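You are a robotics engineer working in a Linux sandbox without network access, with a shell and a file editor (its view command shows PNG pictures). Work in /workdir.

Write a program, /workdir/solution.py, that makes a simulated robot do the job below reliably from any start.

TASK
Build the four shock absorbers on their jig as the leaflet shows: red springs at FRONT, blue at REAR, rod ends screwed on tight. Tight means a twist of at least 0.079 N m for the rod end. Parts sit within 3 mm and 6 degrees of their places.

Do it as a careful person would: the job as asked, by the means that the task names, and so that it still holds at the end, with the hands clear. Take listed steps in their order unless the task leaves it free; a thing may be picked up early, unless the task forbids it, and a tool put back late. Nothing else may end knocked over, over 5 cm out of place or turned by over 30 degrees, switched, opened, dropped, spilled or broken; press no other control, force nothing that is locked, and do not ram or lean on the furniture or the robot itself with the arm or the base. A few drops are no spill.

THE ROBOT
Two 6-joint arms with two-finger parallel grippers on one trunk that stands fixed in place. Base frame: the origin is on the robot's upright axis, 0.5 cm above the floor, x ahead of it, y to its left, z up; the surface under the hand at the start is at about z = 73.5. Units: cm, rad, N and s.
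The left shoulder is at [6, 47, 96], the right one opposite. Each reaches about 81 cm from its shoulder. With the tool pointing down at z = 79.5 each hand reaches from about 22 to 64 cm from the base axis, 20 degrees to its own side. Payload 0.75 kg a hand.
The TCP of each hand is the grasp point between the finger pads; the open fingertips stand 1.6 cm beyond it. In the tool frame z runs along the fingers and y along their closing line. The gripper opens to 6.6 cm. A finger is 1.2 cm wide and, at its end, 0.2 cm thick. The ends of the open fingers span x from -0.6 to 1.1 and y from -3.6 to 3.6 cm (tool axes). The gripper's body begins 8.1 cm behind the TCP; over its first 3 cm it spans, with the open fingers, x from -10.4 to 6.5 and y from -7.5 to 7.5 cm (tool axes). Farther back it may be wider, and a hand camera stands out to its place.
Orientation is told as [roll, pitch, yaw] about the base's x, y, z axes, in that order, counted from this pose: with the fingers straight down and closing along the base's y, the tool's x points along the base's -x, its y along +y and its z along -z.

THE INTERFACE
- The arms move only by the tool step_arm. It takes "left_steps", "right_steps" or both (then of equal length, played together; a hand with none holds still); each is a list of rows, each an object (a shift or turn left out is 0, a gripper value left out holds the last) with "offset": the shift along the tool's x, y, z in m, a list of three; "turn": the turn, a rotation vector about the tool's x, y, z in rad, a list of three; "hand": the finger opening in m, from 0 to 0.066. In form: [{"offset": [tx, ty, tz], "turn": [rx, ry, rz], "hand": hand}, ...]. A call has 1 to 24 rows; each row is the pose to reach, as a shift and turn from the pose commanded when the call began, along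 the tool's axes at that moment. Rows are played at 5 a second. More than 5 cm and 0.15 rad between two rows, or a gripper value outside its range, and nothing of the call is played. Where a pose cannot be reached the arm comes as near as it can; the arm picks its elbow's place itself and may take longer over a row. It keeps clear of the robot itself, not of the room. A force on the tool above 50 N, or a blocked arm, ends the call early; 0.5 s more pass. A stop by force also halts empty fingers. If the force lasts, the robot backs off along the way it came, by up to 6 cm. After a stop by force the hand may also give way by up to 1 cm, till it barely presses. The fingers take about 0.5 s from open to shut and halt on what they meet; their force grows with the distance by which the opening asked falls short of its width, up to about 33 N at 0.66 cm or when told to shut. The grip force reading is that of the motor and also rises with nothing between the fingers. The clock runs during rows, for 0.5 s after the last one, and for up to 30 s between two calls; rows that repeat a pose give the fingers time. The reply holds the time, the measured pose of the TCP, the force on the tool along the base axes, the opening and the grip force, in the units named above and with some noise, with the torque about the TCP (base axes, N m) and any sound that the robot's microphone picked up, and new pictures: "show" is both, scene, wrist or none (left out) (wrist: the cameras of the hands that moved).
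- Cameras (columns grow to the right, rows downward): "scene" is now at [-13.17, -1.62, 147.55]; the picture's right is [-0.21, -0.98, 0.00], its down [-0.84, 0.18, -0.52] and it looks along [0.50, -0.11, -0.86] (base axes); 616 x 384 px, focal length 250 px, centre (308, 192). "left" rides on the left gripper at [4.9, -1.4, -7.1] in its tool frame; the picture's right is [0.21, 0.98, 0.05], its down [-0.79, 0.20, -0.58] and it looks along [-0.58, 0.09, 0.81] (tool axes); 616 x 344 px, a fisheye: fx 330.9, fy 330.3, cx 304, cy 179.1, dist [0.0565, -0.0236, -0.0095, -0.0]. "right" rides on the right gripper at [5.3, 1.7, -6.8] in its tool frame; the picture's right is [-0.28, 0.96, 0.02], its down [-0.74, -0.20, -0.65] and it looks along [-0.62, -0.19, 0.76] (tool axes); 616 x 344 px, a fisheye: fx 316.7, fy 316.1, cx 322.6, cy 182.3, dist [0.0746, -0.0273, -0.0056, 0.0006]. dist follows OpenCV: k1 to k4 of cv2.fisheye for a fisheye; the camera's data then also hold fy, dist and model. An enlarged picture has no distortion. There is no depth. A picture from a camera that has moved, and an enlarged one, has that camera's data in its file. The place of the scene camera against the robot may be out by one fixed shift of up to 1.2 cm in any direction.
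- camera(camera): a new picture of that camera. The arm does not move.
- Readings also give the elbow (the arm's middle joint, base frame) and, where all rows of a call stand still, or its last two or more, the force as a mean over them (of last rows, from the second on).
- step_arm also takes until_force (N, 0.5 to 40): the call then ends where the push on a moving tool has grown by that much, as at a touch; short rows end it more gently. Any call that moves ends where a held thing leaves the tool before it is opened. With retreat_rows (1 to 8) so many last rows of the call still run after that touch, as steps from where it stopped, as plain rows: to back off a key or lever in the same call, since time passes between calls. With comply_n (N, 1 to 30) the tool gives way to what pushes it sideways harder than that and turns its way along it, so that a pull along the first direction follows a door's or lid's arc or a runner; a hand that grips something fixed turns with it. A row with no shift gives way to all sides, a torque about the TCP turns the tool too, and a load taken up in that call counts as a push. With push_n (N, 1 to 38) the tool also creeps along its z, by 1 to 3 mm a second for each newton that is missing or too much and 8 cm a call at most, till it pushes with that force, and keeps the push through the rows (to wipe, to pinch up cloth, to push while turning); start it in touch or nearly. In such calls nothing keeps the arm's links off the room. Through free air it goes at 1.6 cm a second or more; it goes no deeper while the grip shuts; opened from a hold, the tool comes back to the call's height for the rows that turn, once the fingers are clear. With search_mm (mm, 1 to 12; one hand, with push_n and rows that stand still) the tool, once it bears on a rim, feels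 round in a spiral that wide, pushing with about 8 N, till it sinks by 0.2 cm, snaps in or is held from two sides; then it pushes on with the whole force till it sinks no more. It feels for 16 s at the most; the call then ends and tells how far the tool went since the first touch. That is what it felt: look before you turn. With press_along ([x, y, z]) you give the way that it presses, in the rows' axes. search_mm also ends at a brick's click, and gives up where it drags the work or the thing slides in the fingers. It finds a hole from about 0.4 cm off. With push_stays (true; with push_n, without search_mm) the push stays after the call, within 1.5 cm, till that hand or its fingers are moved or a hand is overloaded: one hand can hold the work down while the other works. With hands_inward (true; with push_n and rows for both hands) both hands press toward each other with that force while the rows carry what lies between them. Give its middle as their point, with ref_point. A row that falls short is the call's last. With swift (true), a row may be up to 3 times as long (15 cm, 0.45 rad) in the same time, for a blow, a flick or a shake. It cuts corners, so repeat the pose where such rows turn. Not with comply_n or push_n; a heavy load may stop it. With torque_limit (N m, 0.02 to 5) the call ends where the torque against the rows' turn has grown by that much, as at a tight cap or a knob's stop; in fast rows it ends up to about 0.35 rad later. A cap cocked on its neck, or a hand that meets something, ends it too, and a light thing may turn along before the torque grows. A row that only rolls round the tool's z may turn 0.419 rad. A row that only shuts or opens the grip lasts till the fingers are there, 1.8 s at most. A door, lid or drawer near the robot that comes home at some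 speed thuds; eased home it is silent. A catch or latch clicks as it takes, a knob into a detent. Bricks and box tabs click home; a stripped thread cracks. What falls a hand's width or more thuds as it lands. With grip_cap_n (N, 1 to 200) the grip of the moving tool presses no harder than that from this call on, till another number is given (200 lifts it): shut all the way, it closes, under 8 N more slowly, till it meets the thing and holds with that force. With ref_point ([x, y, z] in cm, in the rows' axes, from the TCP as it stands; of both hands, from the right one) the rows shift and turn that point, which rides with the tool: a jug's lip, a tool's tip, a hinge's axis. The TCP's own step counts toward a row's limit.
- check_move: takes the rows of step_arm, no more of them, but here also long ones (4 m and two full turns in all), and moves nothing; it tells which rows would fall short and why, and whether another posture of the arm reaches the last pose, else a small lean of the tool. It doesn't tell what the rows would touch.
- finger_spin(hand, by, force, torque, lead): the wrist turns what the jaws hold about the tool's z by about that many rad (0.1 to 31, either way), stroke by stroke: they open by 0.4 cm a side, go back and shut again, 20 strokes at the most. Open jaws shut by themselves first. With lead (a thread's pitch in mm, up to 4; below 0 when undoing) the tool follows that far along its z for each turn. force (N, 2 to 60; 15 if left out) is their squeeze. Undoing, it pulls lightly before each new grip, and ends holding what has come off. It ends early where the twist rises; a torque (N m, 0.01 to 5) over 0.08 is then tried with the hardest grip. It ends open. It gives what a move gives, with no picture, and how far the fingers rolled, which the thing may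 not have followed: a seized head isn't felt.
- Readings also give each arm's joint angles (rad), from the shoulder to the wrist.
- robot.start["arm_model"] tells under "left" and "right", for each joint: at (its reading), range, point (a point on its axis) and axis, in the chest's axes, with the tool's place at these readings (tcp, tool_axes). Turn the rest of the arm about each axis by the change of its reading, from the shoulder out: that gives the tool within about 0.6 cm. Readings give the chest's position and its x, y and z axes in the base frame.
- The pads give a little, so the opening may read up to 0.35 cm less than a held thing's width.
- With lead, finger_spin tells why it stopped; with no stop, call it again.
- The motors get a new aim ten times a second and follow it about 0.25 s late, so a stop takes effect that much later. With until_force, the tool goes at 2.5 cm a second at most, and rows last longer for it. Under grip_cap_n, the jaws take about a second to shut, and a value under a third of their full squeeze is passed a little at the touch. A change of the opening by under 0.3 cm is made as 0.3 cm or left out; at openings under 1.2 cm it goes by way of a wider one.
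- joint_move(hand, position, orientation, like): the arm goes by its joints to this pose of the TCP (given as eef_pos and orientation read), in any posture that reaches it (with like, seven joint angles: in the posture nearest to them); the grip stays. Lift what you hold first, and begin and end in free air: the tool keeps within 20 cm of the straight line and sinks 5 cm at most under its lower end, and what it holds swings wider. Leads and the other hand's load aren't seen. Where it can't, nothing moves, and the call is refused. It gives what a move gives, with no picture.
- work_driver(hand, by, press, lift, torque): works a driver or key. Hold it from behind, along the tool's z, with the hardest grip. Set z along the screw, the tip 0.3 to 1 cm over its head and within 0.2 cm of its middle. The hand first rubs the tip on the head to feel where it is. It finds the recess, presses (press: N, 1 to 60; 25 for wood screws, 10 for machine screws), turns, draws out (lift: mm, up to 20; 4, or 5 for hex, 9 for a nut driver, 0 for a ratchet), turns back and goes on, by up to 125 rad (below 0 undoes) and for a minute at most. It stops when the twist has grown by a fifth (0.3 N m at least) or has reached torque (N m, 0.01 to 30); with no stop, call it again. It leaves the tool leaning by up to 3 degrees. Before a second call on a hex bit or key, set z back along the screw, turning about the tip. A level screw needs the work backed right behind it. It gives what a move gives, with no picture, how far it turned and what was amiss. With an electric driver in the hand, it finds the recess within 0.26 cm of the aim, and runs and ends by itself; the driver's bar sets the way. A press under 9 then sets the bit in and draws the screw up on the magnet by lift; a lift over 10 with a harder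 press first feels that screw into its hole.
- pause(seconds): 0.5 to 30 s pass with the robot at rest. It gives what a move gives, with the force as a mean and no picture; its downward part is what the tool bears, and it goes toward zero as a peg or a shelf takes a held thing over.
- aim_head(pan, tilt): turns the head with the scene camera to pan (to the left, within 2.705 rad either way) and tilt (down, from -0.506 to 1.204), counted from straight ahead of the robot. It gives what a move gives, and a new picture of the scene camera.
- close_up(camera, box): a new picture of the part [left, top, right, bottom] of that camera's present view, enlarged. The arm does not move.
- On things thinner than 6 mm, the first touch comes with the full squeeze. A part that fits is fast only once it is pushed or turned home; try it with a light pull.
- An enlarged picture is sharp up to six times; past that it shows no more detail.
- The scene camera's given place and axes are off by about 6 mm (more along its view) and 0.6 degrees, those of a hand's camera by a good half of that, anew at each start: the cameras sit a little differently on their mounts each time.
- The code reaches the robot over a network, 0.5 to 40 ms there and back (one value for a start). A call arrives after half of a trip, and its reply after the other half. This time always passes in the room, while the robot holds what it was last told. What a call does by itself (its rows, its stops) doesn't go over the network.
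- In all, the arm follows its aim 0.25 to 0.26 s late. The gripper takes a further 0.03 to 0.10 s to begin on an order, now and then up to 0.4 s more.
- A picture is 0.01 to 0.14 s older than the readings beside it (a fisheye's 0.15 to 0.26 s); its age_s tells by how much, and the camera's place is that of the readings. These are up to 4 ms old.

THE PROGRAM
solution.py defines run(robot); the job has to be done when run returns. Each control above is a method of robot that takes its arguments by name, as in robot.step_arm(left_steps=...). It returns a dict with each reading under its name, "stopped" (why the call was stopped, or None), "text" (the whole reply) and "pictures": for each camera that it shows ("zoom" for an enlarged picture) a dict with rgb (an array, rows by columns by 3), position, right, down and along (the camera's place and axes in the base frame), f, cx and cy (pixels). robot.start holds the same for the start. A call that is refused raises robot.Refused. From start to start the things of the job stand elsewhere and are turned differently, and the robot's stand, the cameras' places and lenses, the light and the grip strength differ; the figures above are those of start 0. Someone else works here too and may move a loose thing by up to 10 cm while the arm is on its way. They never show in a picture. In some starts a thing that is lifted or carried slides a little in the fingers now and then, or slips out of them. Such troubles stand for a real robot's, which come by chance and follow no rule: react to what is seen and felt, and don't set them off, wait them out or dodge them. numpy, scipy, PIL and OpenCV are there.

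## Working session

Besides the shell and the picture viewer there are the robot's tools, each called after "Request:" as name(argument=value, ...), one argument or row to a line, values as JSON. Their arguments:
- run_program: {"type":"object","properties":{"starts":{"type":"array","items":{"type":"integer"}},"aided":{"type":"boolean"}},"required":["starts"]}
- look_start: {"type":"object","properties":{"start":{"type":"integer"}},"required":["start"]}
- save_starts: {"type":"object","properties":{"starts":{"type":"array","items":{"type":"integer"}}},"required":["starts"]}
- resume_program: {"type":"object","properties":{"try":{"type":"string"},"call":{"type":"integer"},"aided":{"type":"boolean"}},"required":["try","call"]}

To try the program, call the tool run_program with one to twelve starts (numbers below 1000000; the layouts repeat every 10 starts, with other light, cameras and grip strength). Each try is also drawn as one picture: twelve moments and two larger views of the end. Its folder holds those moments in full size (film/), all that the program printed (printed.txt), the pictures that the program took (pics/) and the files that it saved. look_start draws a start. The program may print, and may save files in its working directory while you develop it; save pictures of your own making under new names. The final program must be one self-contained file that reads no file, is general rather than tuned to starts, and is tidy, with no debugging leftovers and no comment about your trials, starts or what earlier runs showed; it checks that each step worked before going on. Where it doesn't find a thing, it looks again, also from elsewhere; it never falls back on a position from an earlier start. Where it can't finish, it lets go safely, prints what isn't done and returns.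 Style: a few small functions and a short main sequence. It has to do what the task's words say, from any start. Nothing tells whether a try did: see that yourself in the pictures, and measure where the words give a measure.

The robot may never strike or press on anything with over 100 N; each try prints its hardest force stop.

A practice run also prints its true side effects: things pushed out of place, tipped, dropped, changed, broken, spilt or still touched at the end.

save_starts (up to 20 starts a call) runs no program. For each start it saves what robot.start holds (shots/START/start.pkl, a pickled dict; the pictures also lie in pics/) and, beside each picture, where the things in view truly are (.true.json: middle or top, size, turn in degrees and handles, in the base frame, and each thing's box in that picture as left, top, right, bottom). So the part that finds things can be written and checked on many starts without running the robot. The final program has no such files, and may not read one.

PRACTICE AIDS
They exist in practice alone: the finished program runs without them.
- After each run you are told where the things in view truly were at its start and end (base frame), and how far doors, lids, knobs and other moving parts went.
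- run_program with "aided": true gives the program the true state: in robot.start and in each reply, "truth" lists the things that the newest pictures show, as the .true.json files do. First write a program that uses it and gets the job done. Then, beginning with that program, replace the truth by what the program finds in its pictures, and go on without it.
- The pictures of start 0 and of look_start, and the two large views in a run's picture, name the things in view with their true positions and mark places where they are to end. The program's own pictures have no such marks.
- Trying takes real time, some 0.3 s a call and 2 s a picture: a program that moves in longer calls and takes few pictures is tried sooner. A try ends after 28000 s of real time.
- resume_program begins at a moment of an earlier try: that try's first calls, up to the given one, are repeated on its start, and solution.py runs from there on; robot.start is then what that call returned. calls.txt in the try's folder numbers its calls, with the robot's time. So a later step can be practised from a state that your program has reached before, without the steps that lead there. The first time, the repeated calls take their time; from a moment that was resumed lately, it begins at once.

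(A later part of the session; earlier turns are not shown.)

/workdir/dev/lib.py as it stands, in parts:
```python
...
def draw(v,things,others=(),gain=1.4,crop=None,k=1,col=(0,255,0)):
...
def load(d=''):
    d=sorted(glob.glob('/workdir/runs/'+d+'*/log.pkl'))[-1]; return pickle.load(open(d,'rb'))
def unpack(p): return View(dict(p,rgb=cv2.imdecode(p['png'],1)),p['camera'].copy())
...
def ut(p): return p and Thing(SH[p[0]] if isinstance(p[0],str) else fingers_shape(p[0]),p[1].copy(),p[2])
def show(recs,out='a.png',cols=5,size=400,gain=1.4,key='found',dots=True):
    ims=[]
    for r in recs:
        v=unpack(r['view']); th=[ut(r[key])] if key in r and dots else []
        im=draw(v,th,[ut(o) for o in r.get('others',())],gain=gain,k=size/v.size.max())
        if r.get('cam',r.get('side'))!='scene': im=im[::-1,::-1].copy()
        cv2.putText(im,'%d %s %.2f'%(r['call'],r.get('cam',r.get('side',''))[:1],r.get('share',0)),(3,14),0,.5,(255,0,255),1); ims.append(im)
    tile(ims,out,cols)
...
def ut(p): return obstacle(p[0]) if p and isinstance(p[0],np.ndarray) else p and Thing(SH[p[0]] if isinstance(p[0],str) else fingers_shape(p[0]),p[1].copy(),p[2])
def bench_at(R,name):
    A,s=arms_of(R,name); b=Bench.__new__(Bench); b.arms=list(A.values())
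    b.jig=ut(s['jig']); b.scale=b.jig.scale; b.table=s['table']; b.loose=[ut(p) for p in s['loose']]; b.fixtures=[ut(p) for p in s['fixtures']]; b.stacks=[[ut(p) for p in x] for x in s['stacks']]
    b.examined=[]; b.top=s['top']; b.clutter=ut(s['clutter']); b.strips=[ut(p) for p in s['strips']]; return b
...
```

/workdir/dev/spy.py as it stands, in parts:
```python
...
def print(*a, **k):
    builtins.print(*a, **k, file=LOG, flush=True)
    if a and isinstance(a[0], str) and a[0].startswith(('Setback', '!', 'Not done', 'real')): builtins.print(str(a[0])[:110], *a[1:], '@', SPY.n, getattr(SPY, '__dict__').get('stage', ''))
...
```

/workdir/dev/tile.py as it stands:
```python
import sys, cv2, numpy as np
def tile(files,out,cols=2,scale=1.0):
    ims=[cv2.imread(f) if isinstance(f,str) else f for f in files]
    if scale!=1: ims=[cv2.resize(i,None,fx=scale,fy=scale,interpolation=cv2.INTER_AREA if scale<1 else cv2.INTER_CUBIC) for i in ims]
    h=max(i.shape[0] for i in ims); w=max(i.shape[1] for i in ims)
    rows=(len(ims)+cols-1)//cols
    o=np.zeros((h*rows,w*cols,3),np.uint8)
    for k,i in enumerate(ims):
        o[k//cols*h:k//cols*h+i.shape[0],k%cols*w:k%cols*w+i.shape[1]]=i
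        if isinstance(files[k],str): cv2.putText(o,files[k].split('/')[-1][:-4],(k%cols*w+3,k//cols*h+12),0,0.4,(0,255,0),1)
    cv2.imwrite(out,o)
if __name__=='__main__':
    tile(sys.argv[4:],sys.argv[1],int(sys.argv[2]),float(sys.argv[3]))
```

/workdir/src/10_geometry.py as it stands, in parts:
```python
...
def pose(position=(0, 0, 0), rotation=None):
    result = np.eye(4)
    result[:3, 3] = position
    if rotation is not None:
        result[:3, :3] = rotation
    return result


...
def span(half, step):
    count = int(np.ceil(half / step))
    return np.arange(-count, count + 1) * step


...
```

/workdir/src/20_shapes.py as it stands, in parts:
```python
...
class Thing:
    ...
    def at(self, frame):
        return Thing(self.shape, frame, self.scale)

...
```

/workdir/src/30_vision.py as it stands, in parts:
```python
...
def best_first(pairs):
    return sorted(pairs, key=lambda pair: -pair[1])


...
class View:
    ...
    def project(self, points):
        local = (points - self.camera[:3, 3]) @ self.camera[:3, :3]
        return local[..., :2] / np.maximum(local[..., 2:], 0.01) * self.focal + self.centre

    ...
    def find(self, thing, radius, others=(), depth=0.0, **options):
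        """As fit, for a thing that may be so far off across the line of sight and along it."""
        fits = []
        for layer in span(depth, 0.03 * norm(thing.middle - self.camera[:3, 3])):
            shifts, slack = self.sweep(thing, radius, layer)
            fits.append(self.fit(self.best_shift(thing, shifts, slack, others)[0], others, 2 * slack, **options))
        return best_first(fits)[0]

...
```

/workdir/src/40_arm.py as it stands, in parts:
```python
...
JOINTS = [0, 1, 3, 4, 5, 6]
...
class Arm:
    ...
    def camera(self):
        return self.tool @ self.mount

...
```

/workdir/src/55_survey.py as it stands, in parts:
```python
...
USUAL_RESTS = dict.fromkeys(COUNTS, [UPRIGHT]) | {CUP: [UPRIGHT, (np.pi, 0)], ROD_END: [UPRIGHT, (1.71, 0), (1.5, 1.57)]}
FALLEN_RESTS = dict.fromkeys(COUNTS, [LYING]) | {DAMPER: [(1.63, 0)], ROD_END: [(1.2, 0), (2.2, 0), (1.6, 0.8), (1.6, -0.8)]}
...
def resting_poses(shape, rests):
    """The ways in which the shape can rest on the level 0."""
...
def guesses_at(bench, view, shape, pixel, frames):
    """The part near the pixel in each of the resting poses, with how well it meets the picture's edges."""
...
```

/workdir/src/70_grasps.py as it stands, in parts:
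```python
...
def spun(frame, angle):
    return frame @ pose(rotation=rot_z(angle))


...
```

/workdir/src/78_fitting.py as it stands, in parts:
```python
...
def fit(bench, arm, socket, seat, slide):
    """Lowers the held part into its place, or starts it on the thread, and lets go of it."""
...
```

View /workdir/dev/a.png

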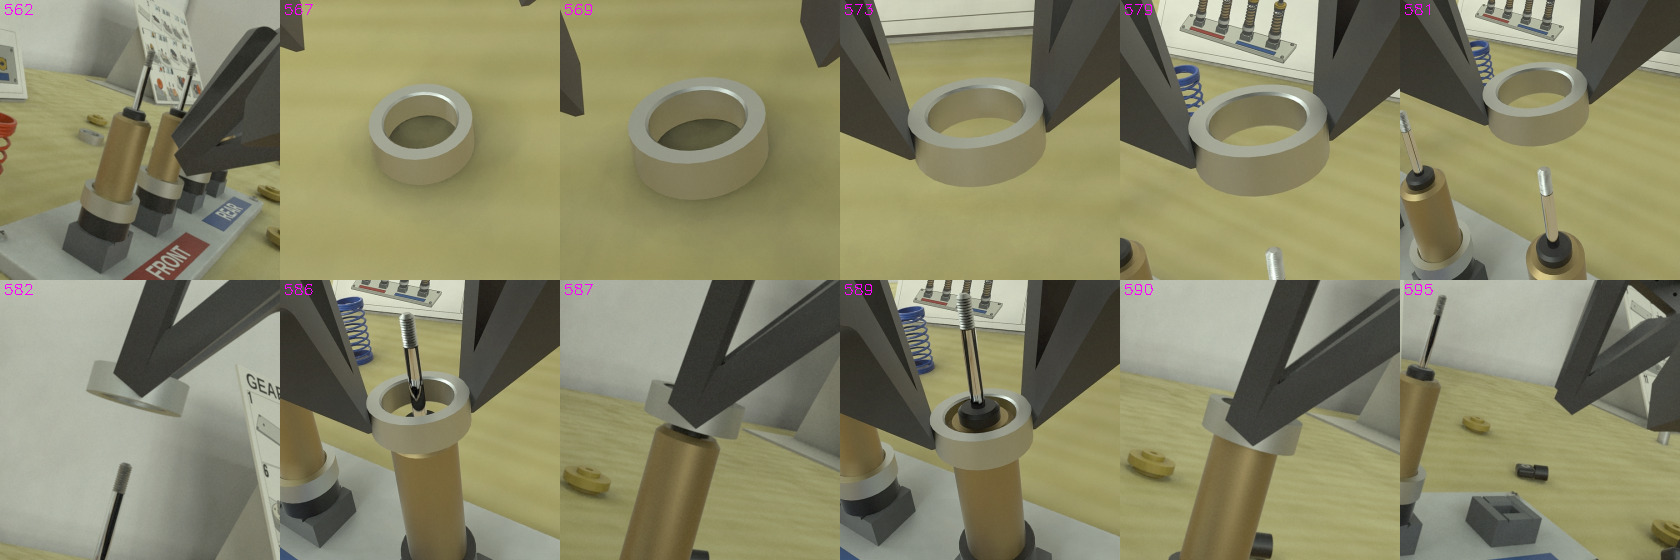

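```bash
cd /workdir; cat > solution.py <<'EOF'
def run(robot):
    r = robot.start
    print(r.get('text'))
    for cam in ('left', 'right'):
        t = robot.camera(camera=cam).get('truth')
    print([(x.get('name'), x.get('middle') or x.get('top')) for x in t or [] if 'damp' in x.get('name', '') or 'collar' in x.get('name', '')])
    r = robot.step_arm(right_steps=[{'hand': 0.0396}] * 2)
    print(r['text'])
    for cam in ('left', 'right'):
        t = robot.camera(camera=cam).get('truth')
    print([(x.get('name'), x.get('middle') or x.get('top')) for x in t or [] if 'damp' in x.get('name', '') or 'collar' in x.get('name', '')])
EOF
```

```text
(no output)
```

Request:
resume_program(
  try="032_start3",
  call=541,
  aided=true,
)

```text
start 3: the program ran to its end; ended at 647 s after 5 calls; force stops 0; side effects: the hand isn't clear of sk damper3; picture: runs/034_start3/film.png
truly, at the start (base frame, cm): damper middle [35.1, 21.8, 79.7], turned 126.0 degrees; preload collar middle [36.0, -1.6, 74.5], turned -165.0 degrees; red coil spring middle [63.6, 25.4, 76.8], turned -84.0 degrees; yellow spring cup middle [42.9, -22.1, 74.6], turned 166.0 degrees; damper middle [41.1, 22.1, 79.7], turned -24.0 degrees; preload collar middle [59.7, -14.4, 74.5], turned -46.0 degrees; red coil spring middle [53.3, 10.3, 76.8], turned -111.0 degrees; yellow spring cup middle [43.5, -46.3, 74.6], turned -37.0 degrees; damper middle [35.5, 15.8, 79.7], turned 122.0 degrees; preload collar middle [31.1, -10.7, 74.5], turned -107.0 degrees; blue coil spring middle [61.9, 5.0, 76.8], turned 48.0 degrees; yellow spring cup middle [63.7, -23.1, 74.6], turned 131.0 degrees; damper middle [41.5, 16.1, 79.7], turned 158.0 degrees; preload collar middle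 [65.4, -11.2, 74.5], turned 126.0 degrees; blue coil spring middle [53.3, 19.6, 76.8], turned -92.0 degrees; yellow spring cup middle [40.4, -9.1, 74.6], turned -82.0 degrees
truly, at the end (base frame, cm): damper middle [47.3, 0.8, 79.9], turned 88.0 degrees; preload collar middle [47.1, -5.8, 77.4], turned -166.0 degrees; red coil spring middle [63.6, 25.4, 76.8], turned -84.0 degrees; yellow spring cup middle [42.9, -22.1, 74.6], turned 166.0 degrees; damper middle [47.4, 7.4, 79.9], turned 89.0 degrees; preload collar middle [46.9, -12.4, 77.4], turned -18.0 degrees; red coil spring middle [53.3, 10.3, 76.8], turned -111.0 degrees; yellow spring cup middle [43.5, -46.3, 74.6], turned -37.0 degrees; damper middle [47.1, -5.8, 79.9], turned 89.0 degrees; preload collar middle [47.3, 0.8, 77.4], turned -100.0 degrees; blue coil spring middle [61.9, 5.0, 76.8], turned 48.0 degrees; yellow spring cup middle [63.7, -23.1, 74.6], turned 131.0 degrees; damper middle [46.9, -12.4, 79.9], turned 88.0 degrees; preload collar middle [47.4, 7.4, 77.4], turned 139.0 degrees; blue coil spring middle [53.3, 19.6, 76.8], turned -92.0 degrees; yellow spring cup middle [40.4, -9.1, 74.6], turned -82.0 degrees
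clock: 645.1
left_eef_pos: [38.17, -1.84, 85.25]
left_orientation: [0.077, -1.033, -0.894]
left_force: [-2.2, 2.8, 4.4]
left_ft_torque: [0.13, 0.24, -0.05]
left_width: 6.6
left_grip_force: 0.0
left_joint angles: [1.065, 0.586, 0.0, 1.819, 0.684, -0.358, -0.564]
left_elbow: [16.51, 28.11, 117.68]
right_eef_pos: [46.88, -12.4, 79.53]
right_orientation: [-0.002, -0.464, 0.756]
right_force: [-1.7, -2.1, 4.3]
right_ft_torque: [-0.19, 0.23, 0.01]
right_width: 2.61
right_grip_force: 32.9
right_joint angles: [0.693, 0.611, 0.0, 1.679, 0.066, 0.389, -0.119]
right_elbow: [23.0, -32.89, 117.21]
right joints allow a turn about the tool's z of: [3.142, -2.967]
chest position: [-0.0, 0.01, 96.01]
chest axes: [[1.0, 0.0, 0.0], [0.0, 1.0, 0.0], [0.0, 0.0, 1.0]]
head pan, tilt: [-0.099, 0.85]
[('damper', None), ('preload collar', None), ('damper', None), ('preload collar', None), ('damper', None), ('preload collar', None), ('damper', None), ('preload collar', None)]
clock: 647.2
left_eef_pos: [38.17, -1.84, 85.25]
left_orientation: [0.077, -1.033, -0.894]
left_force: [-1.9, 2.1, 4.7]
left_mean force: [-2.46, 3.03, 4.49]
left_ft_torque: [0.12, 0.26, -0.06]
left_width: 6.6
left_grip_force: 0.1
left_joint angles: [1.065, 0.586, 0.0, 1.819, 0.684, -0.358, -0.564]
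left_elbow: [16.51, 28.11, 117.68]
right_eef_pos: [46.88, -12.4, 79.53]
right_orientation: [-0.002, -0.464, 0.756]
right_force: [-2.1, -1.5, 0.6]
right_mean force: [-1.76, -1.52, 0.0]
right_ft_torque: [0.04, -0.06, -0.01]
right_width: 4.0
right_grip_force: 0.0
right_joint angles: [0.693, 0.611, 0.0, 1.679, 0.066, 0.389, -0.119]
right_elbow: [23.0, -32.89, 117.21]
right joints allow a turn about the tool's z of: [3.142, -2.967]
chest position: [-0.0, 0.01, 96.01]
chest axes: [[1.0, 0.0, 0.0], [0.0, 1.0, 0.0], [0.0, 0.0, 1.0]]
head pan, tilt: [-0.099, 0.85]
[('damper', None), ('preload collar', None), ('damper', None), ('preload collar', None), ('damper', None), ('preload collar', None), ('damper', None), ('preload collar', None)]
```

```bash
cd /workdir/dev; ls ../runs/034_start3/pics; python3 - <<'EOF'
import cv2,numpy as np,glob
from tile import tile
fs=['../runs/032_start3/pics/595_zoom.png','../runs/032_start3/film/05_691s.png']+sorted(glob.glob('../runs/034_start3/pics/*.png'))
ims=[]
for f in fs:
    im=cv2.imread(f); k=620/max(im.shape[:2]); ims.append(cv2.resize(im,None,fx=k,fy=k))
tile(ims,'a.png',3)
EOF
```

```text
591_left.json
591_left.png
592_right.json
592_right.png
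594_left.json
594_left.png
595_right.json
595_right.png
```

View /workdir/dev/a.png

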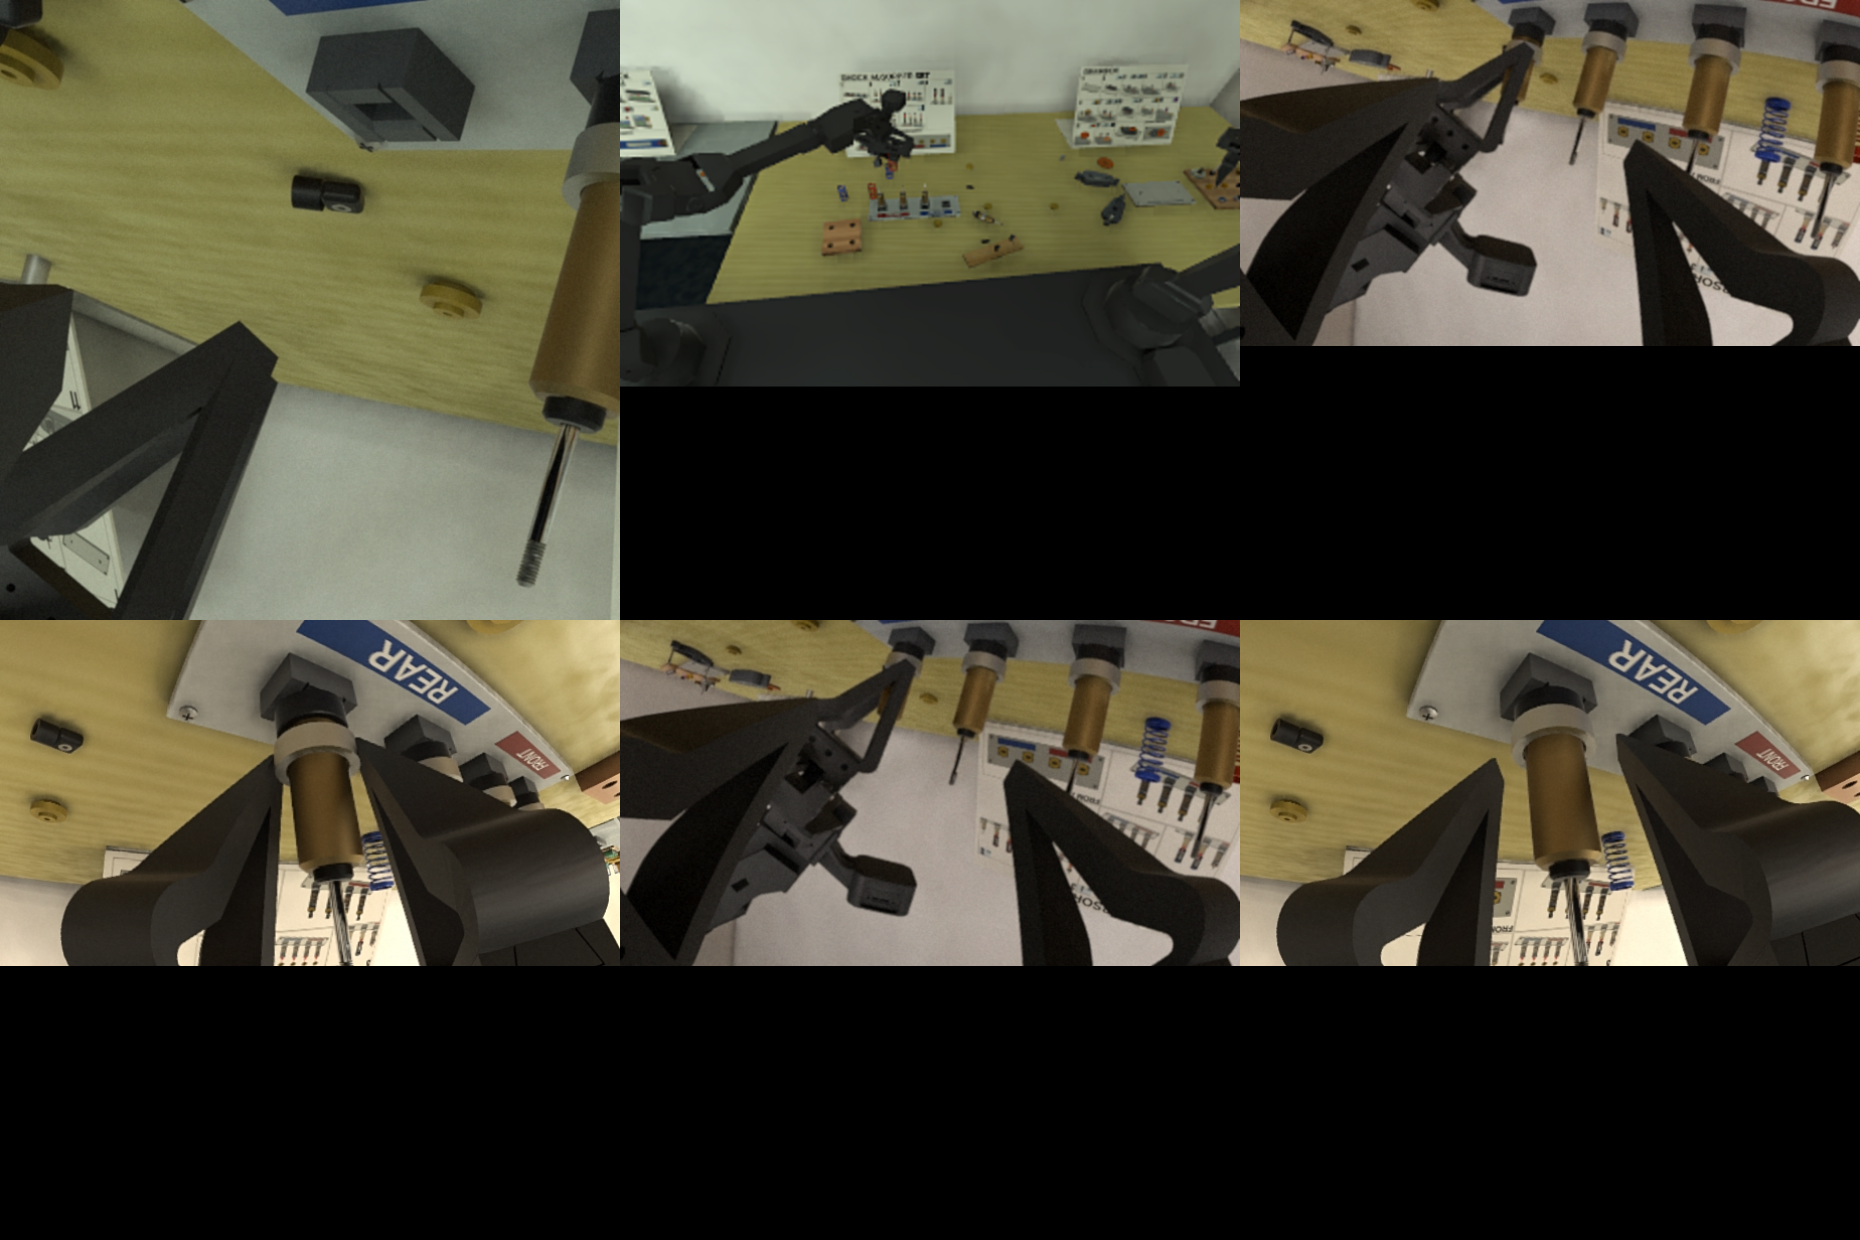

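```bash
cd /workdir; cat > solution.py <<'EOF'
def run(robot):
    r = robot.start
    r = robot.pause(seconds=1)
    print(r['right_eef_pos'], r['right_orientation'], r['right_joint angles'], r['text'][-200:])
    robot.camera(camera='right')
EOF
```

```text
(no output)
```

Request:
resume_program(
  try="032_start3",
  call=543,
)

```text
start 3: the program ran to its end; ended at 650 s after 2 calls; force stops 0; side effects: the hand isn't clear of sk damper3; picture: runs/035_start3/film.png
truly, at the start (base frame, cm): damper middle [35.1, 21.8, 79.7], turned 126.0 degrees; preload collar middle [36.0, -1.6, 74.5], turned -165.0 degrees; red coil spring middle [63.6, 25.4, 76.8], turned -84.0 degrees; yellow spring cup middle [42.9, -22.1, 74.6], turned 166.0 degrees; damper middle [41.1, 22.1, 79.7], turned -24.0 degrees; preload collar middle [59.7, -14.4, 74.5], turned -46.0 degrees; red coil spring middle [53.3, 10.3, 76.8], turned -111.0 degrees; yellow spring cup middle [43.5, -46.3, 74.6], turned -37.0 degrees; damper middle [35.5, 15.8, 79.7], turned 122.0 degrees; preload collar middle [31.1, -10.7, 74.5], turned -107.0 degrees; blue coil spring middle [61.9, 5.0, 76.8], turned 48.0 degrees; yellow spring cup middle [63.7, -23.1, 74.6], turned 131.0 degrees; damper middle [41.5, 16.1, 79.7], turned 158.0 degrees; preload collar middle [65.4, -11.2, 74.5], turned 126.0 degrees; blue coil spring middle [53.3, 19.6, 76.8], turned -92.0 degrees; yellow spring cup middle [40.4, -9.1, 74.6], turned -82.0 degrees
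truly, at the end (base frame, cm): damper middle [47.3, 0.8, 79.9], turned 88.0 degrees; preload collar middle [47.1, -5.8, 77.4], turned -166.0 degrees; red coil spring middle [63.6, 25.4, 76.8], turned -84.0 degrees; yellow spring cup middle [42.9, -22.1, 74.6], turned 166.0 degrees; damper middle [47.4, 7.4, 79.9], turned 89.0 degrees; preload collar middle [47.0, -12.3, 77.4], turned -17.0 degrees; red coil spring middle [53.3, 10.3, 76.8], turned -111.0 degrees; yellow spring cup middle [43.5, -46.3, 74.6], turned -37.0 degrees; damper middle [47.1, -5.8, 79.9], turned 89.0 degrees; preload collar middle [47.3, 0.8, 77.4], turned -100.0 degrees; blue coil spring middle [61.9, 5.0, 76.8], turned 48.0 degrees; yellow spring cup middle [63.7, -23.1, 74.6], turned 131.0 degrees; damper middle [47.0, -12.3, 79.9], turned 89.0 degrees; preload collar middle [47.4, 7.4, 77.4], turned 139.0 degrees; blue coil spring middle [53.3, 19.6, 76.8], turned -92.0 degrees; yellow spring cup middle [40.4, -9.1, 74.6], turned -82.0 degrees
[45.71, -13.46, 83.4] [0.002, -0.473, 0.758] [0.688, 0.487, 0.0, 1.749, 0.079, 0.435, -0.134] 0.0, 1.749, 0.079, 0.435, -0.134]
right_elbow: [20.9, -34.69, 119.71]
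chest position: [-0.0, 0.01, 96.01]
chest axes: [[1.0, 0.0, 0.0], [0.0, 1.0, 0.0], [0.0, 0.0, 1.0]]
head pan, tilt: [-0.099, 0.85]
```

```bash
cd /workdir/dev; grep -h '^seat' ../runs/032_start{0,45,3}/log.txt | sed 's/  */ /g;s/\[ /[/g;s/ \]/]/g' | awk '{k=$2; if($2=="red"||$2=="blue")k="spring"; a[k]=a[k]" "$(NF-2)} END{for(k in a)print k":"a[k]}'; ./lg 032_start0 "-- ready cup" 200 | grep -B7 -A8 "Setback" | head -90
```

```text
rod: 0.61 0.51 0.64 0.72 0.63 0.62 0.7 0.45 0.6 0.56 0.56 0.64 0.5 0.5 0.51 0.55 0.72 0.59 0.26 0.24 0.24 0.59 0.71 0.53 0.53
damper: 0.56 0.47 0.61 0.49 0.5 0.54 0.57 0.56 0.58 0.57 0.57 0.55
cup: 0.84 0.73 0.83 0.38 0.82 0.74 0.81 0.77 0.74 0.85 0.74 0.84
spring: 0.68 0.68 0.6 0.68 0.62 0.58 0.53 0.61 0.68 0.6 0.66
collar: 0.62 0.52 0.77 0.75 0.62 0.59 0.82 0.85 0.65 0.56 0.8 0.34
 r [-0.01 0.07 1.93] 0.82 0.75 [-0. -0.] l [-0.02 0.26 1.92] 0.57 0.68 [-0. -0.] => [0.06 0.06 1.89] err [0.02 0.07 -0.09] 864
 r [0.05 0.02 0.33] 0.8 0.77 [-0. -0.] l [-0.13 0.47 0.38] 0.49 0.66 [-0. -0.] => [0.03 0.02 0.32] err [0.03 0.06 -0.1] 868
 peck [0.11 0.16 -0.69]
 r [-0.01 0.07 -0.68] 0.8 0.76 [-0. -0.] l [-0. 0.24 -0.68] 0.6 0.63 [-0. -0.] => [0.06 0.07 -0.71] err [0.07 0.15 -0.08] 871
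 down 0 [0.08 0.07 0.27]
 down wiggle [0.06 0.02 0.05]
seat cup 3 [-0.23 -0.08 1.29] 0.38 0.19 876
Setback: the cup does not show in its seat
-- cup 3 try 1 call 876 t 1099
seat cup 3 [0. -0. 0.05] 0.82 0.82 884
-- rod end 1 try 0 call 884 t 1109
examine [36.09 -3.5 74.21] [-0.22 -0.34 0.2] [98. 99. 2.] 0.66 902
examine [32.42 -35.44 75.16] [-0.05 -0.12 -0.08] [98. 99. 2.] 0.82 905
examine [33.82 -29.93 75.72] [-0.19 -0.23 0.07] [0. 2. 2.] 0.63 908
examine [32.18 -26.48 75.72] [-0.1 -0.15 -0.] [0. 2. 2.] 0.86 911
fetch rod end 0.2
--
 load moved [0.2 0.14 -0.2] 0.0 0.54 1077
 plan right 2 0.06 1.03
-- ready rod end 2 call 1077 t 1395
 r [-0.15 -0.01 1.3] 0.6 0.79 [1. 0.] l [-0.08 0.29 1.19] 0.63 0.75 [1. 0.] => [-0.13 0.27 1.19] err [-0.02 -0.26 0.05] 1088
 r [-0.03 -0.22 0.38] 0.57 0.78 [-0. 0.] l [-0.05 -0.01 0.3] 0.64 0.71 [-4. 1.] => [-0.02 -0.01 0.29] err [-0.07 -0.24 0.02] 1091
 peck [-0.02 0.13 -0.42]
 r [-0.03 -0.24 -0.24] 0.59 0.81 [0. -0.] l [-0.07 0.04 -0.41] 0.62 0.73 [0. -0.] => [-0.01 0.05 -0.42] err [-0.09 -0.22 0.09] 1094
Setback: the left arm was stopped: stopped (left hand): the force on the tool passed its limit at 50 N (the readings are from after the stop); the commanded pose is now t
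-- rod end 2 try 1 call 1095 t 1414
seat rod end 2 [-0.03 0.04 0.42] 0.64 0.38 1106
-- screw 2 call 1106 t 1429
(0.67 0.61 0.05) (1.27 1.27 0.24) tight 1 1123
seat rod end 2 [0.03 0. 0.39] 0.72 0.72 1126
Setback: the rod end does not show in its seat
-- rod end 2 try 2 call 1126 t 1457
seat rod end 2 [0.02 -0.02 0.41] 0.63 0.63 1132
-- screw 2 call 1132 t 1464
(1.31 1.29 0.08) (0.61 0.61 0.07) (1.29 1.29 0.08) (0.61 0.61 0.10) (1.31 1.29 0.10) (0.61 0.61 0.08) (1.31 1.29 0.07) (0.61 0.61 0.05) (1.31 1.29 0.05) (0.61 0.61 0.06) 
seat rod end 2 [0.03 0. 0.] 0.62 0.54 1251
-- rod end 0 try 0 call 1251 t 1677
fetch rod end 2.8
take right rod end [270. -46.] 0.4 [32.58 -35.58 74.95] off [0.21 -0.03 -0.12] miss [0.03 0.05 0.08] 1.23 q2 1.71 1259
```

```bash
cd /workdir/dev; timeout 200 python3 - <<'EOF'
from lib import *
R,C=load('032_start0')
for n,name,kw,r in C:
    if 1080<=n<=1100 and (kw.get('hand')=='left' or 'left_steps' in kw or n in(1092,)):
        print(n,name,round(r['clock'],1),np.round(kw.get('position',0),1),r['left_eef_pos'],r['left_joint angles'],r['left_force'],'R',r['right_eef_pos'],r['right_joint angles'], (r['stopped'] or '')[:300])
EOF
cat lib.py
```

```text
1081 joint_move 1401.9 [ 49.6  46.4 110.8] [49.5, 46.47, 110.15] [0.23, 0.178, 0.0, 1.285, -0.49, 1.593, 0.836] [-13.7, 3.9, -7.9] R [48.34, -7.8, 91.48] [0.553, 0.648, 0.0, 1.234, 0.693, 1.061, -1.461] 
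1082 joint_move 1403.9 [ 33.9  -0.8 114.4] [33.92, -0.92, 113.5] [1.351, 0.667, 0.0, 0.62, -1.009, 1.682, 1.696] [-3.4, 24.4, -10.5] R [48.35, -7.81, 91.48] [0.552, 0.648, 0.0, 1.232, 0.693, 1.061, -1.461] 
1083 joint_move 1405.1 [35.5 -7.7 88.6] [35.25, -7.7, 88.13] [1.353, 1.112, 0.0, 0.625, -1.005, 1.45, 1.703] [1.0, -4.2, 3.7] R [48.35, -7.81, 91.48] [0.552, 0.648, 0.0, 1.232, 0.693, 1.061, -1.461] 
1092 step_arm 1412.0 0 [35.29, -7.72, 88.1] [1.353, 1.114, 0.0, 0.625, -1.005, 1.449, 1.703] [0.2, -4.6, 3.9] R [48.51, -7.93, 88.67] [0.548, 0.681, 0.0, 1.272, 0.726, 1.0, -1.524] 
1095 joint_move 1413.8 [ 33.7   0.  116.5] [35.1, -5.84, 92.17] [1.351, 1.033, 0.0, 0.653, -1.009, 1.545, 1.716] [-1.4, 6.5, -3.5] R [48.51, -7.92, 88.69] [0.548, 0.681, 0.0, 1.274, 0.726, 1.0, -1.524] stopped (left hand): the force on the tool passed its limit at 50 N (the readings are from after the stop); the commanded pose is now the measured one
1100 joint_move 1420.3 [ 34.3  -2.1 109.8] [34.48, -2.77, 107.07] [1.349, 0.777, 0.0, 0.642, -1.012, 1.658, 1.714] [6.0, -26.2, 5.2] R [48.86, -10.0, 93.21] [0.506, 0.59, 0.0, 1.285, 0.721, 1.072, -1.518] 
import glob,sys,pickle,time
for f in sorted(glob.glob('/workdir/src/[0-8]*.py')): exec(compile(open(f).read(),f,'exec'))
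from tile import tile
np.set_printoptions(precision=3,suppress=True,linewidth=200)
def camT(p): return pose(p['position'],Rotation.from_matrix(np.c_[p['right'],p['down'],p['along']]).as_matrix())
def draw(v,things,others=(),gain=1.4,crop=None,k=1,col=(0,255,0)):
    im=np.clip(v.rgb[:,:,::-1]*gain,0,255).astype(np.uint8).copy()
    U=np.vstack([v.project(v.outline(t,[o for o in others if o is not t])[0]) for t in things]) if things else np.zeros((0,2))
    if crop and len(U):
        c=np.clip((U.min(0)+U.max(0))/2,crop/2,v.size-crop/2); o=(c-crop/2).astype(int); im=im[o[1]:o[1]+crop,o[0]:o[0]+crop]; U=U-o
    if k!=1: im=cv2.resize(im,None,fx=k,fy=k,interpolation=cv2.INTER_CUBIC if k>1 else cv2.INTER_AREA); U=(U+.5)*k-.5
    im=im.copy()
    for u in U:
        if 0<=u[0]<im.shape[1]-1 and 0<=u[1]<im.shape[0]-1: im[int(u[1]+.5),int(u[0]+.5)]=col
    return im
def outline_all(v,thing):
    edges = thing.shape.edges
    points = apply(thing.pose, edges[:, :3] * thing.scale)
    tangents, radius = edges[:, 3:6] @ thing.pose[:3, :3].T, edges[:, 6:] * thing.scale
    toward = v.camera[:3, 3] - points
    toward -= tangents * np.sum(toward * tangents, 1, keepdims=True)
    ratio = np.clip(radius / norm(toward, axis=1, keepdims=True), -1, 1)
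    points += radius * (np.cross(tangents, unit(toward)) * np.sqrt(1 - ratio ** 2) + unit(toward) * ratio)
    return points,tangents
def shapefit(build,g,free,obs,widths=(6,4,2.5,1.5,1,1),extra=None,sig=None,gsig=0.3):
    """obs: list of dict(v,T,s,arg,others)"""
    g=np.array(g,float); free=list(free); nf=len(free); g0=g.copy()
    for w in widths:
        A=[];b=[]
        for i,o in enumerate(obs):
            v=o['v']; t=Thing(build(g,o.get('arg')),o['T'],o['s']); P,Tn=outline_all(v,t)
            keep=v.shows(v.project(P))&~v.hidden(P,[t,*o.get('others',())]); P=P[keep]; N=v.normals(P,Tn[keep]); U=v.project(P)
            off,st=v.crossings(U,N,int(3*w)+1); m=st*np.exp(-.5*(off/w)**2); j=m.argmax(1); k=np.arange(len(j)); d=off[k,j]; wt=np.sqrt(m[k,j]/(1+(d/(0.4*w))**2))/(0.4*w)
            sl=np.array([np.sum((v.project(P+1e-3*a)-U)*N,1) for a in np.eye(3)]).T/1e-3
            J=np.zeros((len(P),nf+6*len(obs))); J[:,nf+6*i:nf+6*i+6]=np.c_[sl,np.cross(P-o['T'][:3,3],sl)]
            for c,f in enumerate(free):
                g2=g.copy(); g2[f]+=1e-4; P2=outline_all(v,Thing(build(g2,o.get('arg')),o['T'],o['s']))[0][keep]; J[:,c]=np.sum((P2-P)*sl,1)/1e-4
            A.append(J*wt[:,None]); b.append(d*wt); o['q']=m[k,j].mean(); o['res']=np.median(abs(d[m[k,j]>.3]))
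            Z=np.zeros((6,J.shape[1])); Z[:,nf+6*i:nf+6*i+6]=np.diag(1/np.array(sig or [1,1,1,.1,.1,.1])); A.append(Z); b.append(np.zeros(6))
        Z=np.zeros((nf,J.shape[1])); Z[:,:nf]=np.eye(nf)/gsig; A.append(Z); b.append((g0-g)[free]/gsig)
        x=np.linalg.lstsq(np.vstack(A),np.concatenate(b),rcond=None)[0]; g[free]+=x[:nf]
        for i,o in enumerate(obs): o['T']=moved(o['T'],x[nf+6*i:nf+6*i+3],x[nf+6*i+3:nf+6*i+6])
    return g
def load(d=''):
    d=sorted(glob.glob('/workdir/runs/'+d+'*/log.pkl'))[-1]; return pickle.load(open(d,'rb'))
def unpack(p): return View(dict(p,rgb=cv2.imdecode(p['png'],1)),p['camera'].copy())
def gm(v,g=.7): return np.clip(255*(v.rgb[:,:,::-1]/255.)**g,0,255).astype(np.uint8)

SH={s.name:s for s in list(globals().values()) if isinstance(s,Shape)}
def ut(p): return p and Thing(SH[p[0]] if isinstance(p[0],str) else fingers_shape(p[0]),p[1].copy(),p[2])
def show(recs,out='a.png',cols=5,size=400,gain=1.4,key='found',dots=True):
    ims=[]
    for r in recs:
        v=unpack(r['view']); th=[ut(r[key])] if key in r and dots else []
        im=draw(v,th,[ut(o) for o in r.get('others',())],gain=gain,k=size/v.size.max())
        if r.get('cam',r.get('side'))!='scene': im=im[::-1,::-1].copy()
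        cv2.putText(im,'%d %s %.2f'%(r['call'],r.get('cam',r.get('side',''))[:1],r.get('share',0)),(3,14),0,.5,(255,0,255),1); ims.append(im)
    tile(ims,out,cols)
def pan(s):
    p=pickle.load(open('/workdir/dev/pans.pkl','rb'))[s]; return View(dict(p,rgb=cv2.imread(f'/workdir/dev/pan{s}.png')[:,:,::-1].copy()),p['camera'].copy()),p['truth']
import json
def pic(f):
    p=json.load(open(f[:-4]+'.json')); p['rgb']=cv2.imread(f)[:,:,::-1].copy(); return p
class Replay:
    def __init__(s,d): s.f=[f for f in sorted(glob.glob('/workdir/runs/'+d+'/pics/*.png')) if '/000_' not in f]
    def aim_head(s,**k): return {'pictures':{'scene':pic(s.f.pop(0))}}
    def close_up(s,**k): return {'pictures':{'zoom':pic(s.f.pop(0))}}
class Tape:
    """Plays a logged try back to the program."""
    class Refused(Exception): pass
    def __init__(s,prefix):
        d=sorted(glob.glob('/workdir/runs/'+prefix+'*/log.pkl'))[-1][:-8]; s.R,C=load(prefix); s.C={c[0]:c for c in C}; s.n=0
        s.f=[f for f in sorted(glob.glob(d+'/pics/*.png')) if '/000_' not in f]; s.start=pickle.load(open('/workdir/shots/%s/start.pkl'%d.split('start')[-1],'rb'))
    def __getattr__(s,name):
        def call(**k):
            s.n+=1
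            if name=='close_up': return {'pictures':{'zoom':pic(s.f.pop(0))}}
            assert s.C[s.n][1]==name,(s.n,name); r=dict(s.C[s.n][3])
            if name=='aim_head': r['pictures']={'scene':pic(s.f.pop(0))}
            return r
        return call
def pan2(s):
    v,_=pan(s); p=pickle.load(open('/workdir/dev/pans2.pkl','rb'))[s]; v.camera[:]=p['cam']; return v,Thing(JIG,*p['jig']),p['table'],[ut(t) for t in p['things']]
def world(s):
    w=pickle.load(open('/workdir/dev/worlds.pkl','rb'))[s]; b=Bench.__new__(Bench); b.table=w['table']; b.jig=Thing(JIG,*w['jig']); b.scale=b.jig.scale; b.top=w['top']
    b.loose=[ut(t) for t in w['loose']]; b.strips=[ut(t) for t in w['strips']]; b.fixtures=[leaflets(b)]; b.clutter=obstacle(w['clutter']); b.stacks=[[],[],[],[]]; return b
def arms_of(R,name=None):
    S=pickle.loads([r for r in R if r['tag']=='mark' and name in (None,r['name'])][0]['state']); A={}
    for d in S['arms']:
        a=Arm.__new__(Arm); vars(a).update(d); a.load=ut(a.load); A[a.side]=a
    return A,S
def ut(p): return obstacle(p[0]) if p and isinstance(p[0],np.ndarray) else p and Thing(SH[p[0]] if isinstance(p[0],str) else fingers_shape(p[0]),p[1].copy(),p[2])
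def bench_at(R,name):
    A,s=arms_of(R,name); b=Bench.__new__(Bench); b.arms=list(A.values())
    b.jig=ut(s['jig']); b.scale=b.jig.scale; b.table=s['table']; b.loose=[ut(p) for p in s['loose']]; b.fixtures=[ut(p) for p in s['fixtures']]; b.stacks=[[ut(p) for p in x] for x in s['stacks']]
    b.examined=[]; b.top=s['top']; b.clutter=ut(s['clutter']); b.strips=[ut(p) for p in s['strips']]; return b
class SPY: n=0; clock=0
def rec(*a,**k): pass
```

```bash
cd /workdir/dev; sed -n '/-- damper 2 try 0/,/-- damper 0 try 0/p' ../runs/032_start45/log.txt | grep -v '^    [a-z_]*[a-z_][a-z_.(]\|^  *[~^][~^]\|^Traceback\|^$\|^<run' | sed 's/  */ /g;s/\[ /[/g;s/ \]/]/g;s/File.*line [0-9]*, //' | cut -c1-150 | awk '/^ in /{printf "%s",$0; next}{print}' | head -70
```

```text
-- damper 2 try 0 call 137 t 180
fetch damper 1.22
Setback: the right arm cannot reach that far
 in persist in put_on in get_ready in fetch in pick in take in come_up in settle in slide in follow-- damper 2 try 1 call 149 t 202
fetch damper 1.22
Setback: the right arm cannot reach that far
 in persist in put_on in get_ready in fetch in pick in take in come_up in settle in slide in follow-- damper 2 try 2 call 175 t 225
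fetch damper 1.22
Setback: the right arm cannot reach that far
 in persist in put_on in get_ready in fetch in pick in take in come_up in settle in slide in follow-- damper 2 try 3 call 201 t 249
fetch damper 1.22
Setback: the right arm cannot reach that far
 in persist in put_on in get_ready in fetch in pick in take in come_up in settle in slide in follow-- damper 2 try 4 call 227 t 272
fetch damper 1.22
take right damper [262. 60.] 2.9 [38.04 18.86 79.17] off [-0.01 0.02 -0.24] miss [-0.01 0.02 0.08] 1.85 q2 0.72 255
 load moved [-0.01 -0.01 -0.01] 0.0 0.47 263
 eye -86.0 0.79 264
 plan right 2 0.12 1.03
-- ready damper 2 call 264 t 310
 eye 1.0 0.8 269
 r [0.04 0.02 1.44] 0.69 0.49 [0. 0.] l [0.19 0.03 1.36] 0.73 0.62 [-0. 0.] => [0.06 0.06 1.4] err [-0.12 0.03 0.02] 272
 r [-0.22 -0.16 0.21] 0.67 0.54 [0. 0.] l [0.04 -0.14 0.11] 0.78 0.55 [-0. 1.] => [-0.19 -0.09 0.18] err [-0.06 0.04 -0.02] 277
 r [-0.05 -0.05 0.37] 0.69 0.53 [-0. 0.] l [0.1 0.01 0.31] 0.78 0.59 [-1. 0.] => [-0.01 0.04 0.35] err [-0.05 0. 0.01] 280
 peck [-0.01 0. -0.88]
 r [-0.02 -0.08 -0.86] 0.53 0.53 [-0. 0.] l [0.06 -0.03 -0.92] 0.53 0.57 [0. 0.] => [0.01 -0.02 -0.9] err [-0.07 0.02 0.03] 283
 down 0 [0.03 0.03 -0.02]
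seat damper 2 [0.01 0.03 -0.01] 0.54 0.54 287
-- damper 0 try 0 call 287 t 333
```

```bash
cd /workdir/dev; timeout 250 python3 - <<'EOF'
from lib import *
R,C=load('032_start45')
b=bench_at(R,'damper 2 try 0'); a=b.arms[1]
print(a.low,a.high,a.offsets)
for n,name,kw,r in C:
    if 140<=n<=150 or 250<=n<=255:
        print(n,name,r['right_eef_pos'],np.array(r['right_joint angles'])[JOINTS]*a.signs+a.zeros)
EOF
```

```text
[-2.994 -1.609  0.2   -2.994 -1.773 -2.994] [2.994 1.408 2.851 2.994 2.139 2.994] [ 0.003  0.     0.001  0.047 -0.077  0.004]
140 joint_move [44.69, -20.97, 83.5] [ 0.293  0.672  1.82   1.447  0.763 -2.238]
141 joint_move [44.68, -20.97, 83.5] [ 0.293  0.672  1.82   1.447  0.763 -2.238]
142 joint_move [45.65, -20.54, 88.97] [ 0.295  0.552  1.822  1.445  0.77  -2.236]
143 joint_move [52.5, -12.57, 86.82] [ 0.637  0.72   1.457  0.007  0.257 -0.553]
144 joint_move [40.61, 13.31, 96.85] [ 0.977  0.884  1.087 -1.426 -0.255  1.124]
145 joint_move [38.62, 12.26, 80.21] [ 0.977  1.131  1.087 -1.412 -0.312  1.107]
146 pause [38.59, 12.28, 80.13] [ 0.977  1.135  1.087 -1.401 -0.314  1.096]
148 step_arm [40.23, 15.65, 78.36] [ 0.92   1.395  0.607 -1.92  -0.609  1.506]
150 pause [40.24, 15.65, 78.36] [ 0.92   1.395  0.607 -1.922 -0.611  1.506]
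250 pause [38.75, 12.33, 80.51] [ 0.976  1.13   1.085 -1.393 -0.316  1.087]
252 step_arm [39.27, 15.41, 78.58] [ 0.993  1.271  0.86  -1.644 -0.319  1.358]
254 step_arm [39.58, 17.59, 77.58] [ 1.03   1.358  0.722 -1.751 -0.229  1.538]
255 step_arm [39.42, 17.65, 77.54] [ 1.033  1.358  0.722 -1.756 -0.227  1.538]
```

```bash
cd /workdir/dev; ./lg 032_start42 "jig" 14; timeout 200 python3 - <<'EOF'
from lib import *
R,C=load('032_start42')
rs=[r for r in R if r['tag']=='find' and r['thing'][0]=='rod end']
print([(r['call'],round(r['share'],2)) for r in rs][:20])
t=ut(rs[0]['thing']); print(t.pose, t.middle)
show(rs[:3],cols=3,size=500)
EOF
```

```text
jig [48.54 -9.12 75.09] 0.945 [6, 6] 0.51
-- damper 1 try 0 call 61 t 79
strip [39.7 -39.5 74.54] [0.51 0.48 0.46 0.52 0.3 0.26 0.32 0.33]
forward rod end [39.33 -30.7 75.02] [inf 3.79 3.79]
Setback: the rod end is not where it was expected
 sigma=(1, 1, 1, 0.002, 0.002, 0.1), centre=thing.middle))
-- damper 1 try 1 call 78 t 101
forward rod end [39.33 -30.7 75.02] [inf 3.79 3.79]
Setback: the rod end is not where it was expected
 sigma=(1, 1, 1, 0.002, 0.002, 0.1), centre=thing.middle))
-- damper 1 try 2 call 95 t 120
forward rod end [39.33 -30.7 75.02] [inf 3.79 3.79]
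Setback: the rod end is not where it was expected
 sigma=(1, 1, 1, 0.002, 0.002, 0.1), centre=thing.middle))
[(78, np.float64(0.35)), (95, np.float64(0.36)), (112, np.float64(0.34)), (129, np.float64(0.36)), (146, np.float64(0.33)), (163, np.float64(0.35)), (180, np.float64(0.39)), (197, np.float64(0.33)), (205, np.float64(0.31)), (222, np.float64(0.36)), (239, np.float64(0.36)), (256, np.float64(0.33)), (273, np.float64(0.34)), (290, np.float64(0.31)), (307, np.float64(0.35)), (324, np.float64(0.36)), (332, np.float64(0.35)), (349, np.float64(0.37)), (366, np.float64(0.35)), (383, np.float64(0.33))]
[[ -0.983   0.025   0.183  39.144]
 [  0.185   0.137   0.973 -31.697]
 [ -0.      0.99   -0.139  75.159]
 [  0.      0.      0.      1.   ]] [ 39.331 -30.703  75.017]
```

View /workdir/dev/a.png

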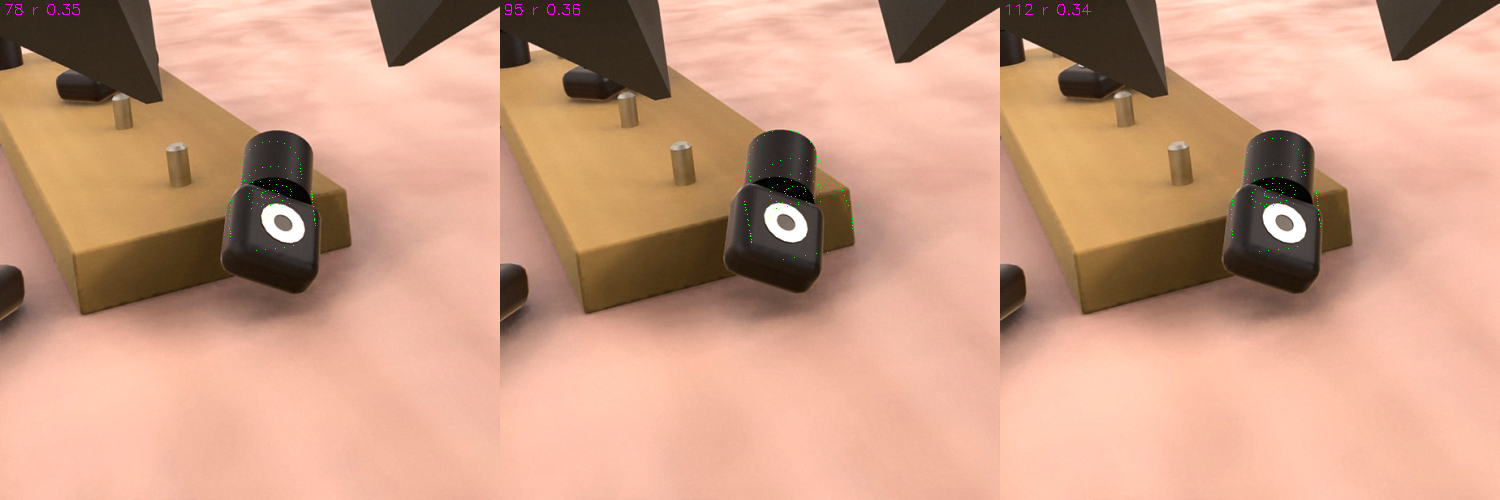

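```bash
cd /workdir/dev; cat > t_ex.py <<'EOF'
from lib import *
R,C=load('032_start42')
b=bench_at(R,'damper 1 try 1')
rs=[(b,r) for r in R if r['tag']=='find' and r['thing'][0]=='rod end'][:2]
for run in ('032_start0','032_start45'):
    R,C=load(run); b=bench_at(R,'rod end 2 try 0'); rs+=[(b,r) for r in R if r['tag']=='examine'][:4]
ims=[]
for b,r in rs:
    view=unpack(r['view']); part=ut(r['thing']); t=time.time()
    frames=resting_poses(part.shape, USUAL_RESTS[part.shape] + FALLEN_RESTS[part.shape])
    guesses = best_first(guesses_at(b, view, part.shape, view.project(part.middle), frames))
    fits = best_first(view.fit(guess, [], 12, (0.3, 0.3, 0.2, 0.03, 0.03, 0.15), guess.middle) for guess, _ in guesses[:15])
    f2=best_first(view.find(f.at(spun(f.pose,roll)),0.2,[],sigma=(.3,.3,.3,.1,.1,.1),centre=f.middle) for f,_ in fits[:3] for roll in span(0.8,0.4))
    print(np.array([f[1] for f in fits[:4]]),np.array([f[1] for f in f2[:4]]),fits[0][0].middle-part.middle,f2[0][0].middle-part.middle,fits[0][0].pose[2,:3],f2[0][0].pose[2,:3],round(time.time()-t,1))
    ims+=[draw(view,[f[0][0]],crop=300) for f in (fits,f2)]
tile(ims,'a.png',6)
EOF
timeout 280 python3 t_ex.py
```

```text
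[0.607 0.549 0.541 0.456] [0.577 0.526 0.494 0.471] [2.005 1.721 0.621] [1.999 2.568 0.963] [-0.069  0.916  0.395] [-0.106  0.925  0.365] 1.3
[0.661 0.622 0.499 0.424] [0.734 0.612 0.589 0.356] [2.061 1.558 0.571] [2.188 2.016 0.726] [0.032 0.921 0.388] [0.037 0.918 0.394] 1.2
[0.655 0.554 0.428 0.407] [0.662 0.55  0.544 0.536] [-0.193 -0.296  0.16 ] [-0.22  -0.337  0.2  ] [-0.004  0.987 -0.162] [-0.007  0.986 -0.165] 1.1
[0.814 0.809 0.387 0.369] [0.815 0.814 0.813 0.812] [-0.053 -0.116 -0.082] [-0.057 -0.118 -0.078] [-0.029  0.987 -0.158] [-0.032  0.987 -0.16 ] 1.1
[0.653 0.638 0.628 0.625] [0.681 0.674 0.643 0.641] [-0.207 -0.238  0.086] [-0.358 -0.338  0.264] [-0.03  -0.035  0.999] [0.028 0.037 0.999] 1.1
[0.86  0.858 0.85  0.482] [0.858 0.858 0.857 0.846] [-0.103 -0.147 -0.002] [-0.104 -0.148  0.   ] [ 0.011 -0.03   0.999] [ 0.011 -0.03   0.999] 1.1
[0.631 0.63  0.536 0.448] [0.63  0.63  0.54  0.506] [-0.279 -0.214  0.294] [-0.299 -0.22   0.311] [-0.007  0.988 -0.154] [-0.007  0.988 -0.157] 1.1
[0.788 0.787 0.784 0.781] [0.781 0.781 0.78  0.778] [-0.065 -0.148  0.076] [-0.092 -0.158  0.101] [ 0.005 -0.02   1.   ] [ 0.011 -0.021  1.   ] 1.0
[0.602 0.592 0.525 0.522] [0.635 0.605 0.564 0.534] [-0.272 -0.153  0.311] [-0.371 -0.175  0.396] [ 0.054 -0.019  0.998] [ 0.08  -0.019  0.997] 1.1
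[0.827 0.825 0.459 0.459] [0.827 0.825 0.591 0.478] [-0.031 -0.204  0.073] [-0.038 -0.206  0.08 ] [ 0.001 -0.02   1.   ] [ 0.    -0.022  1.   ] 1.1
```

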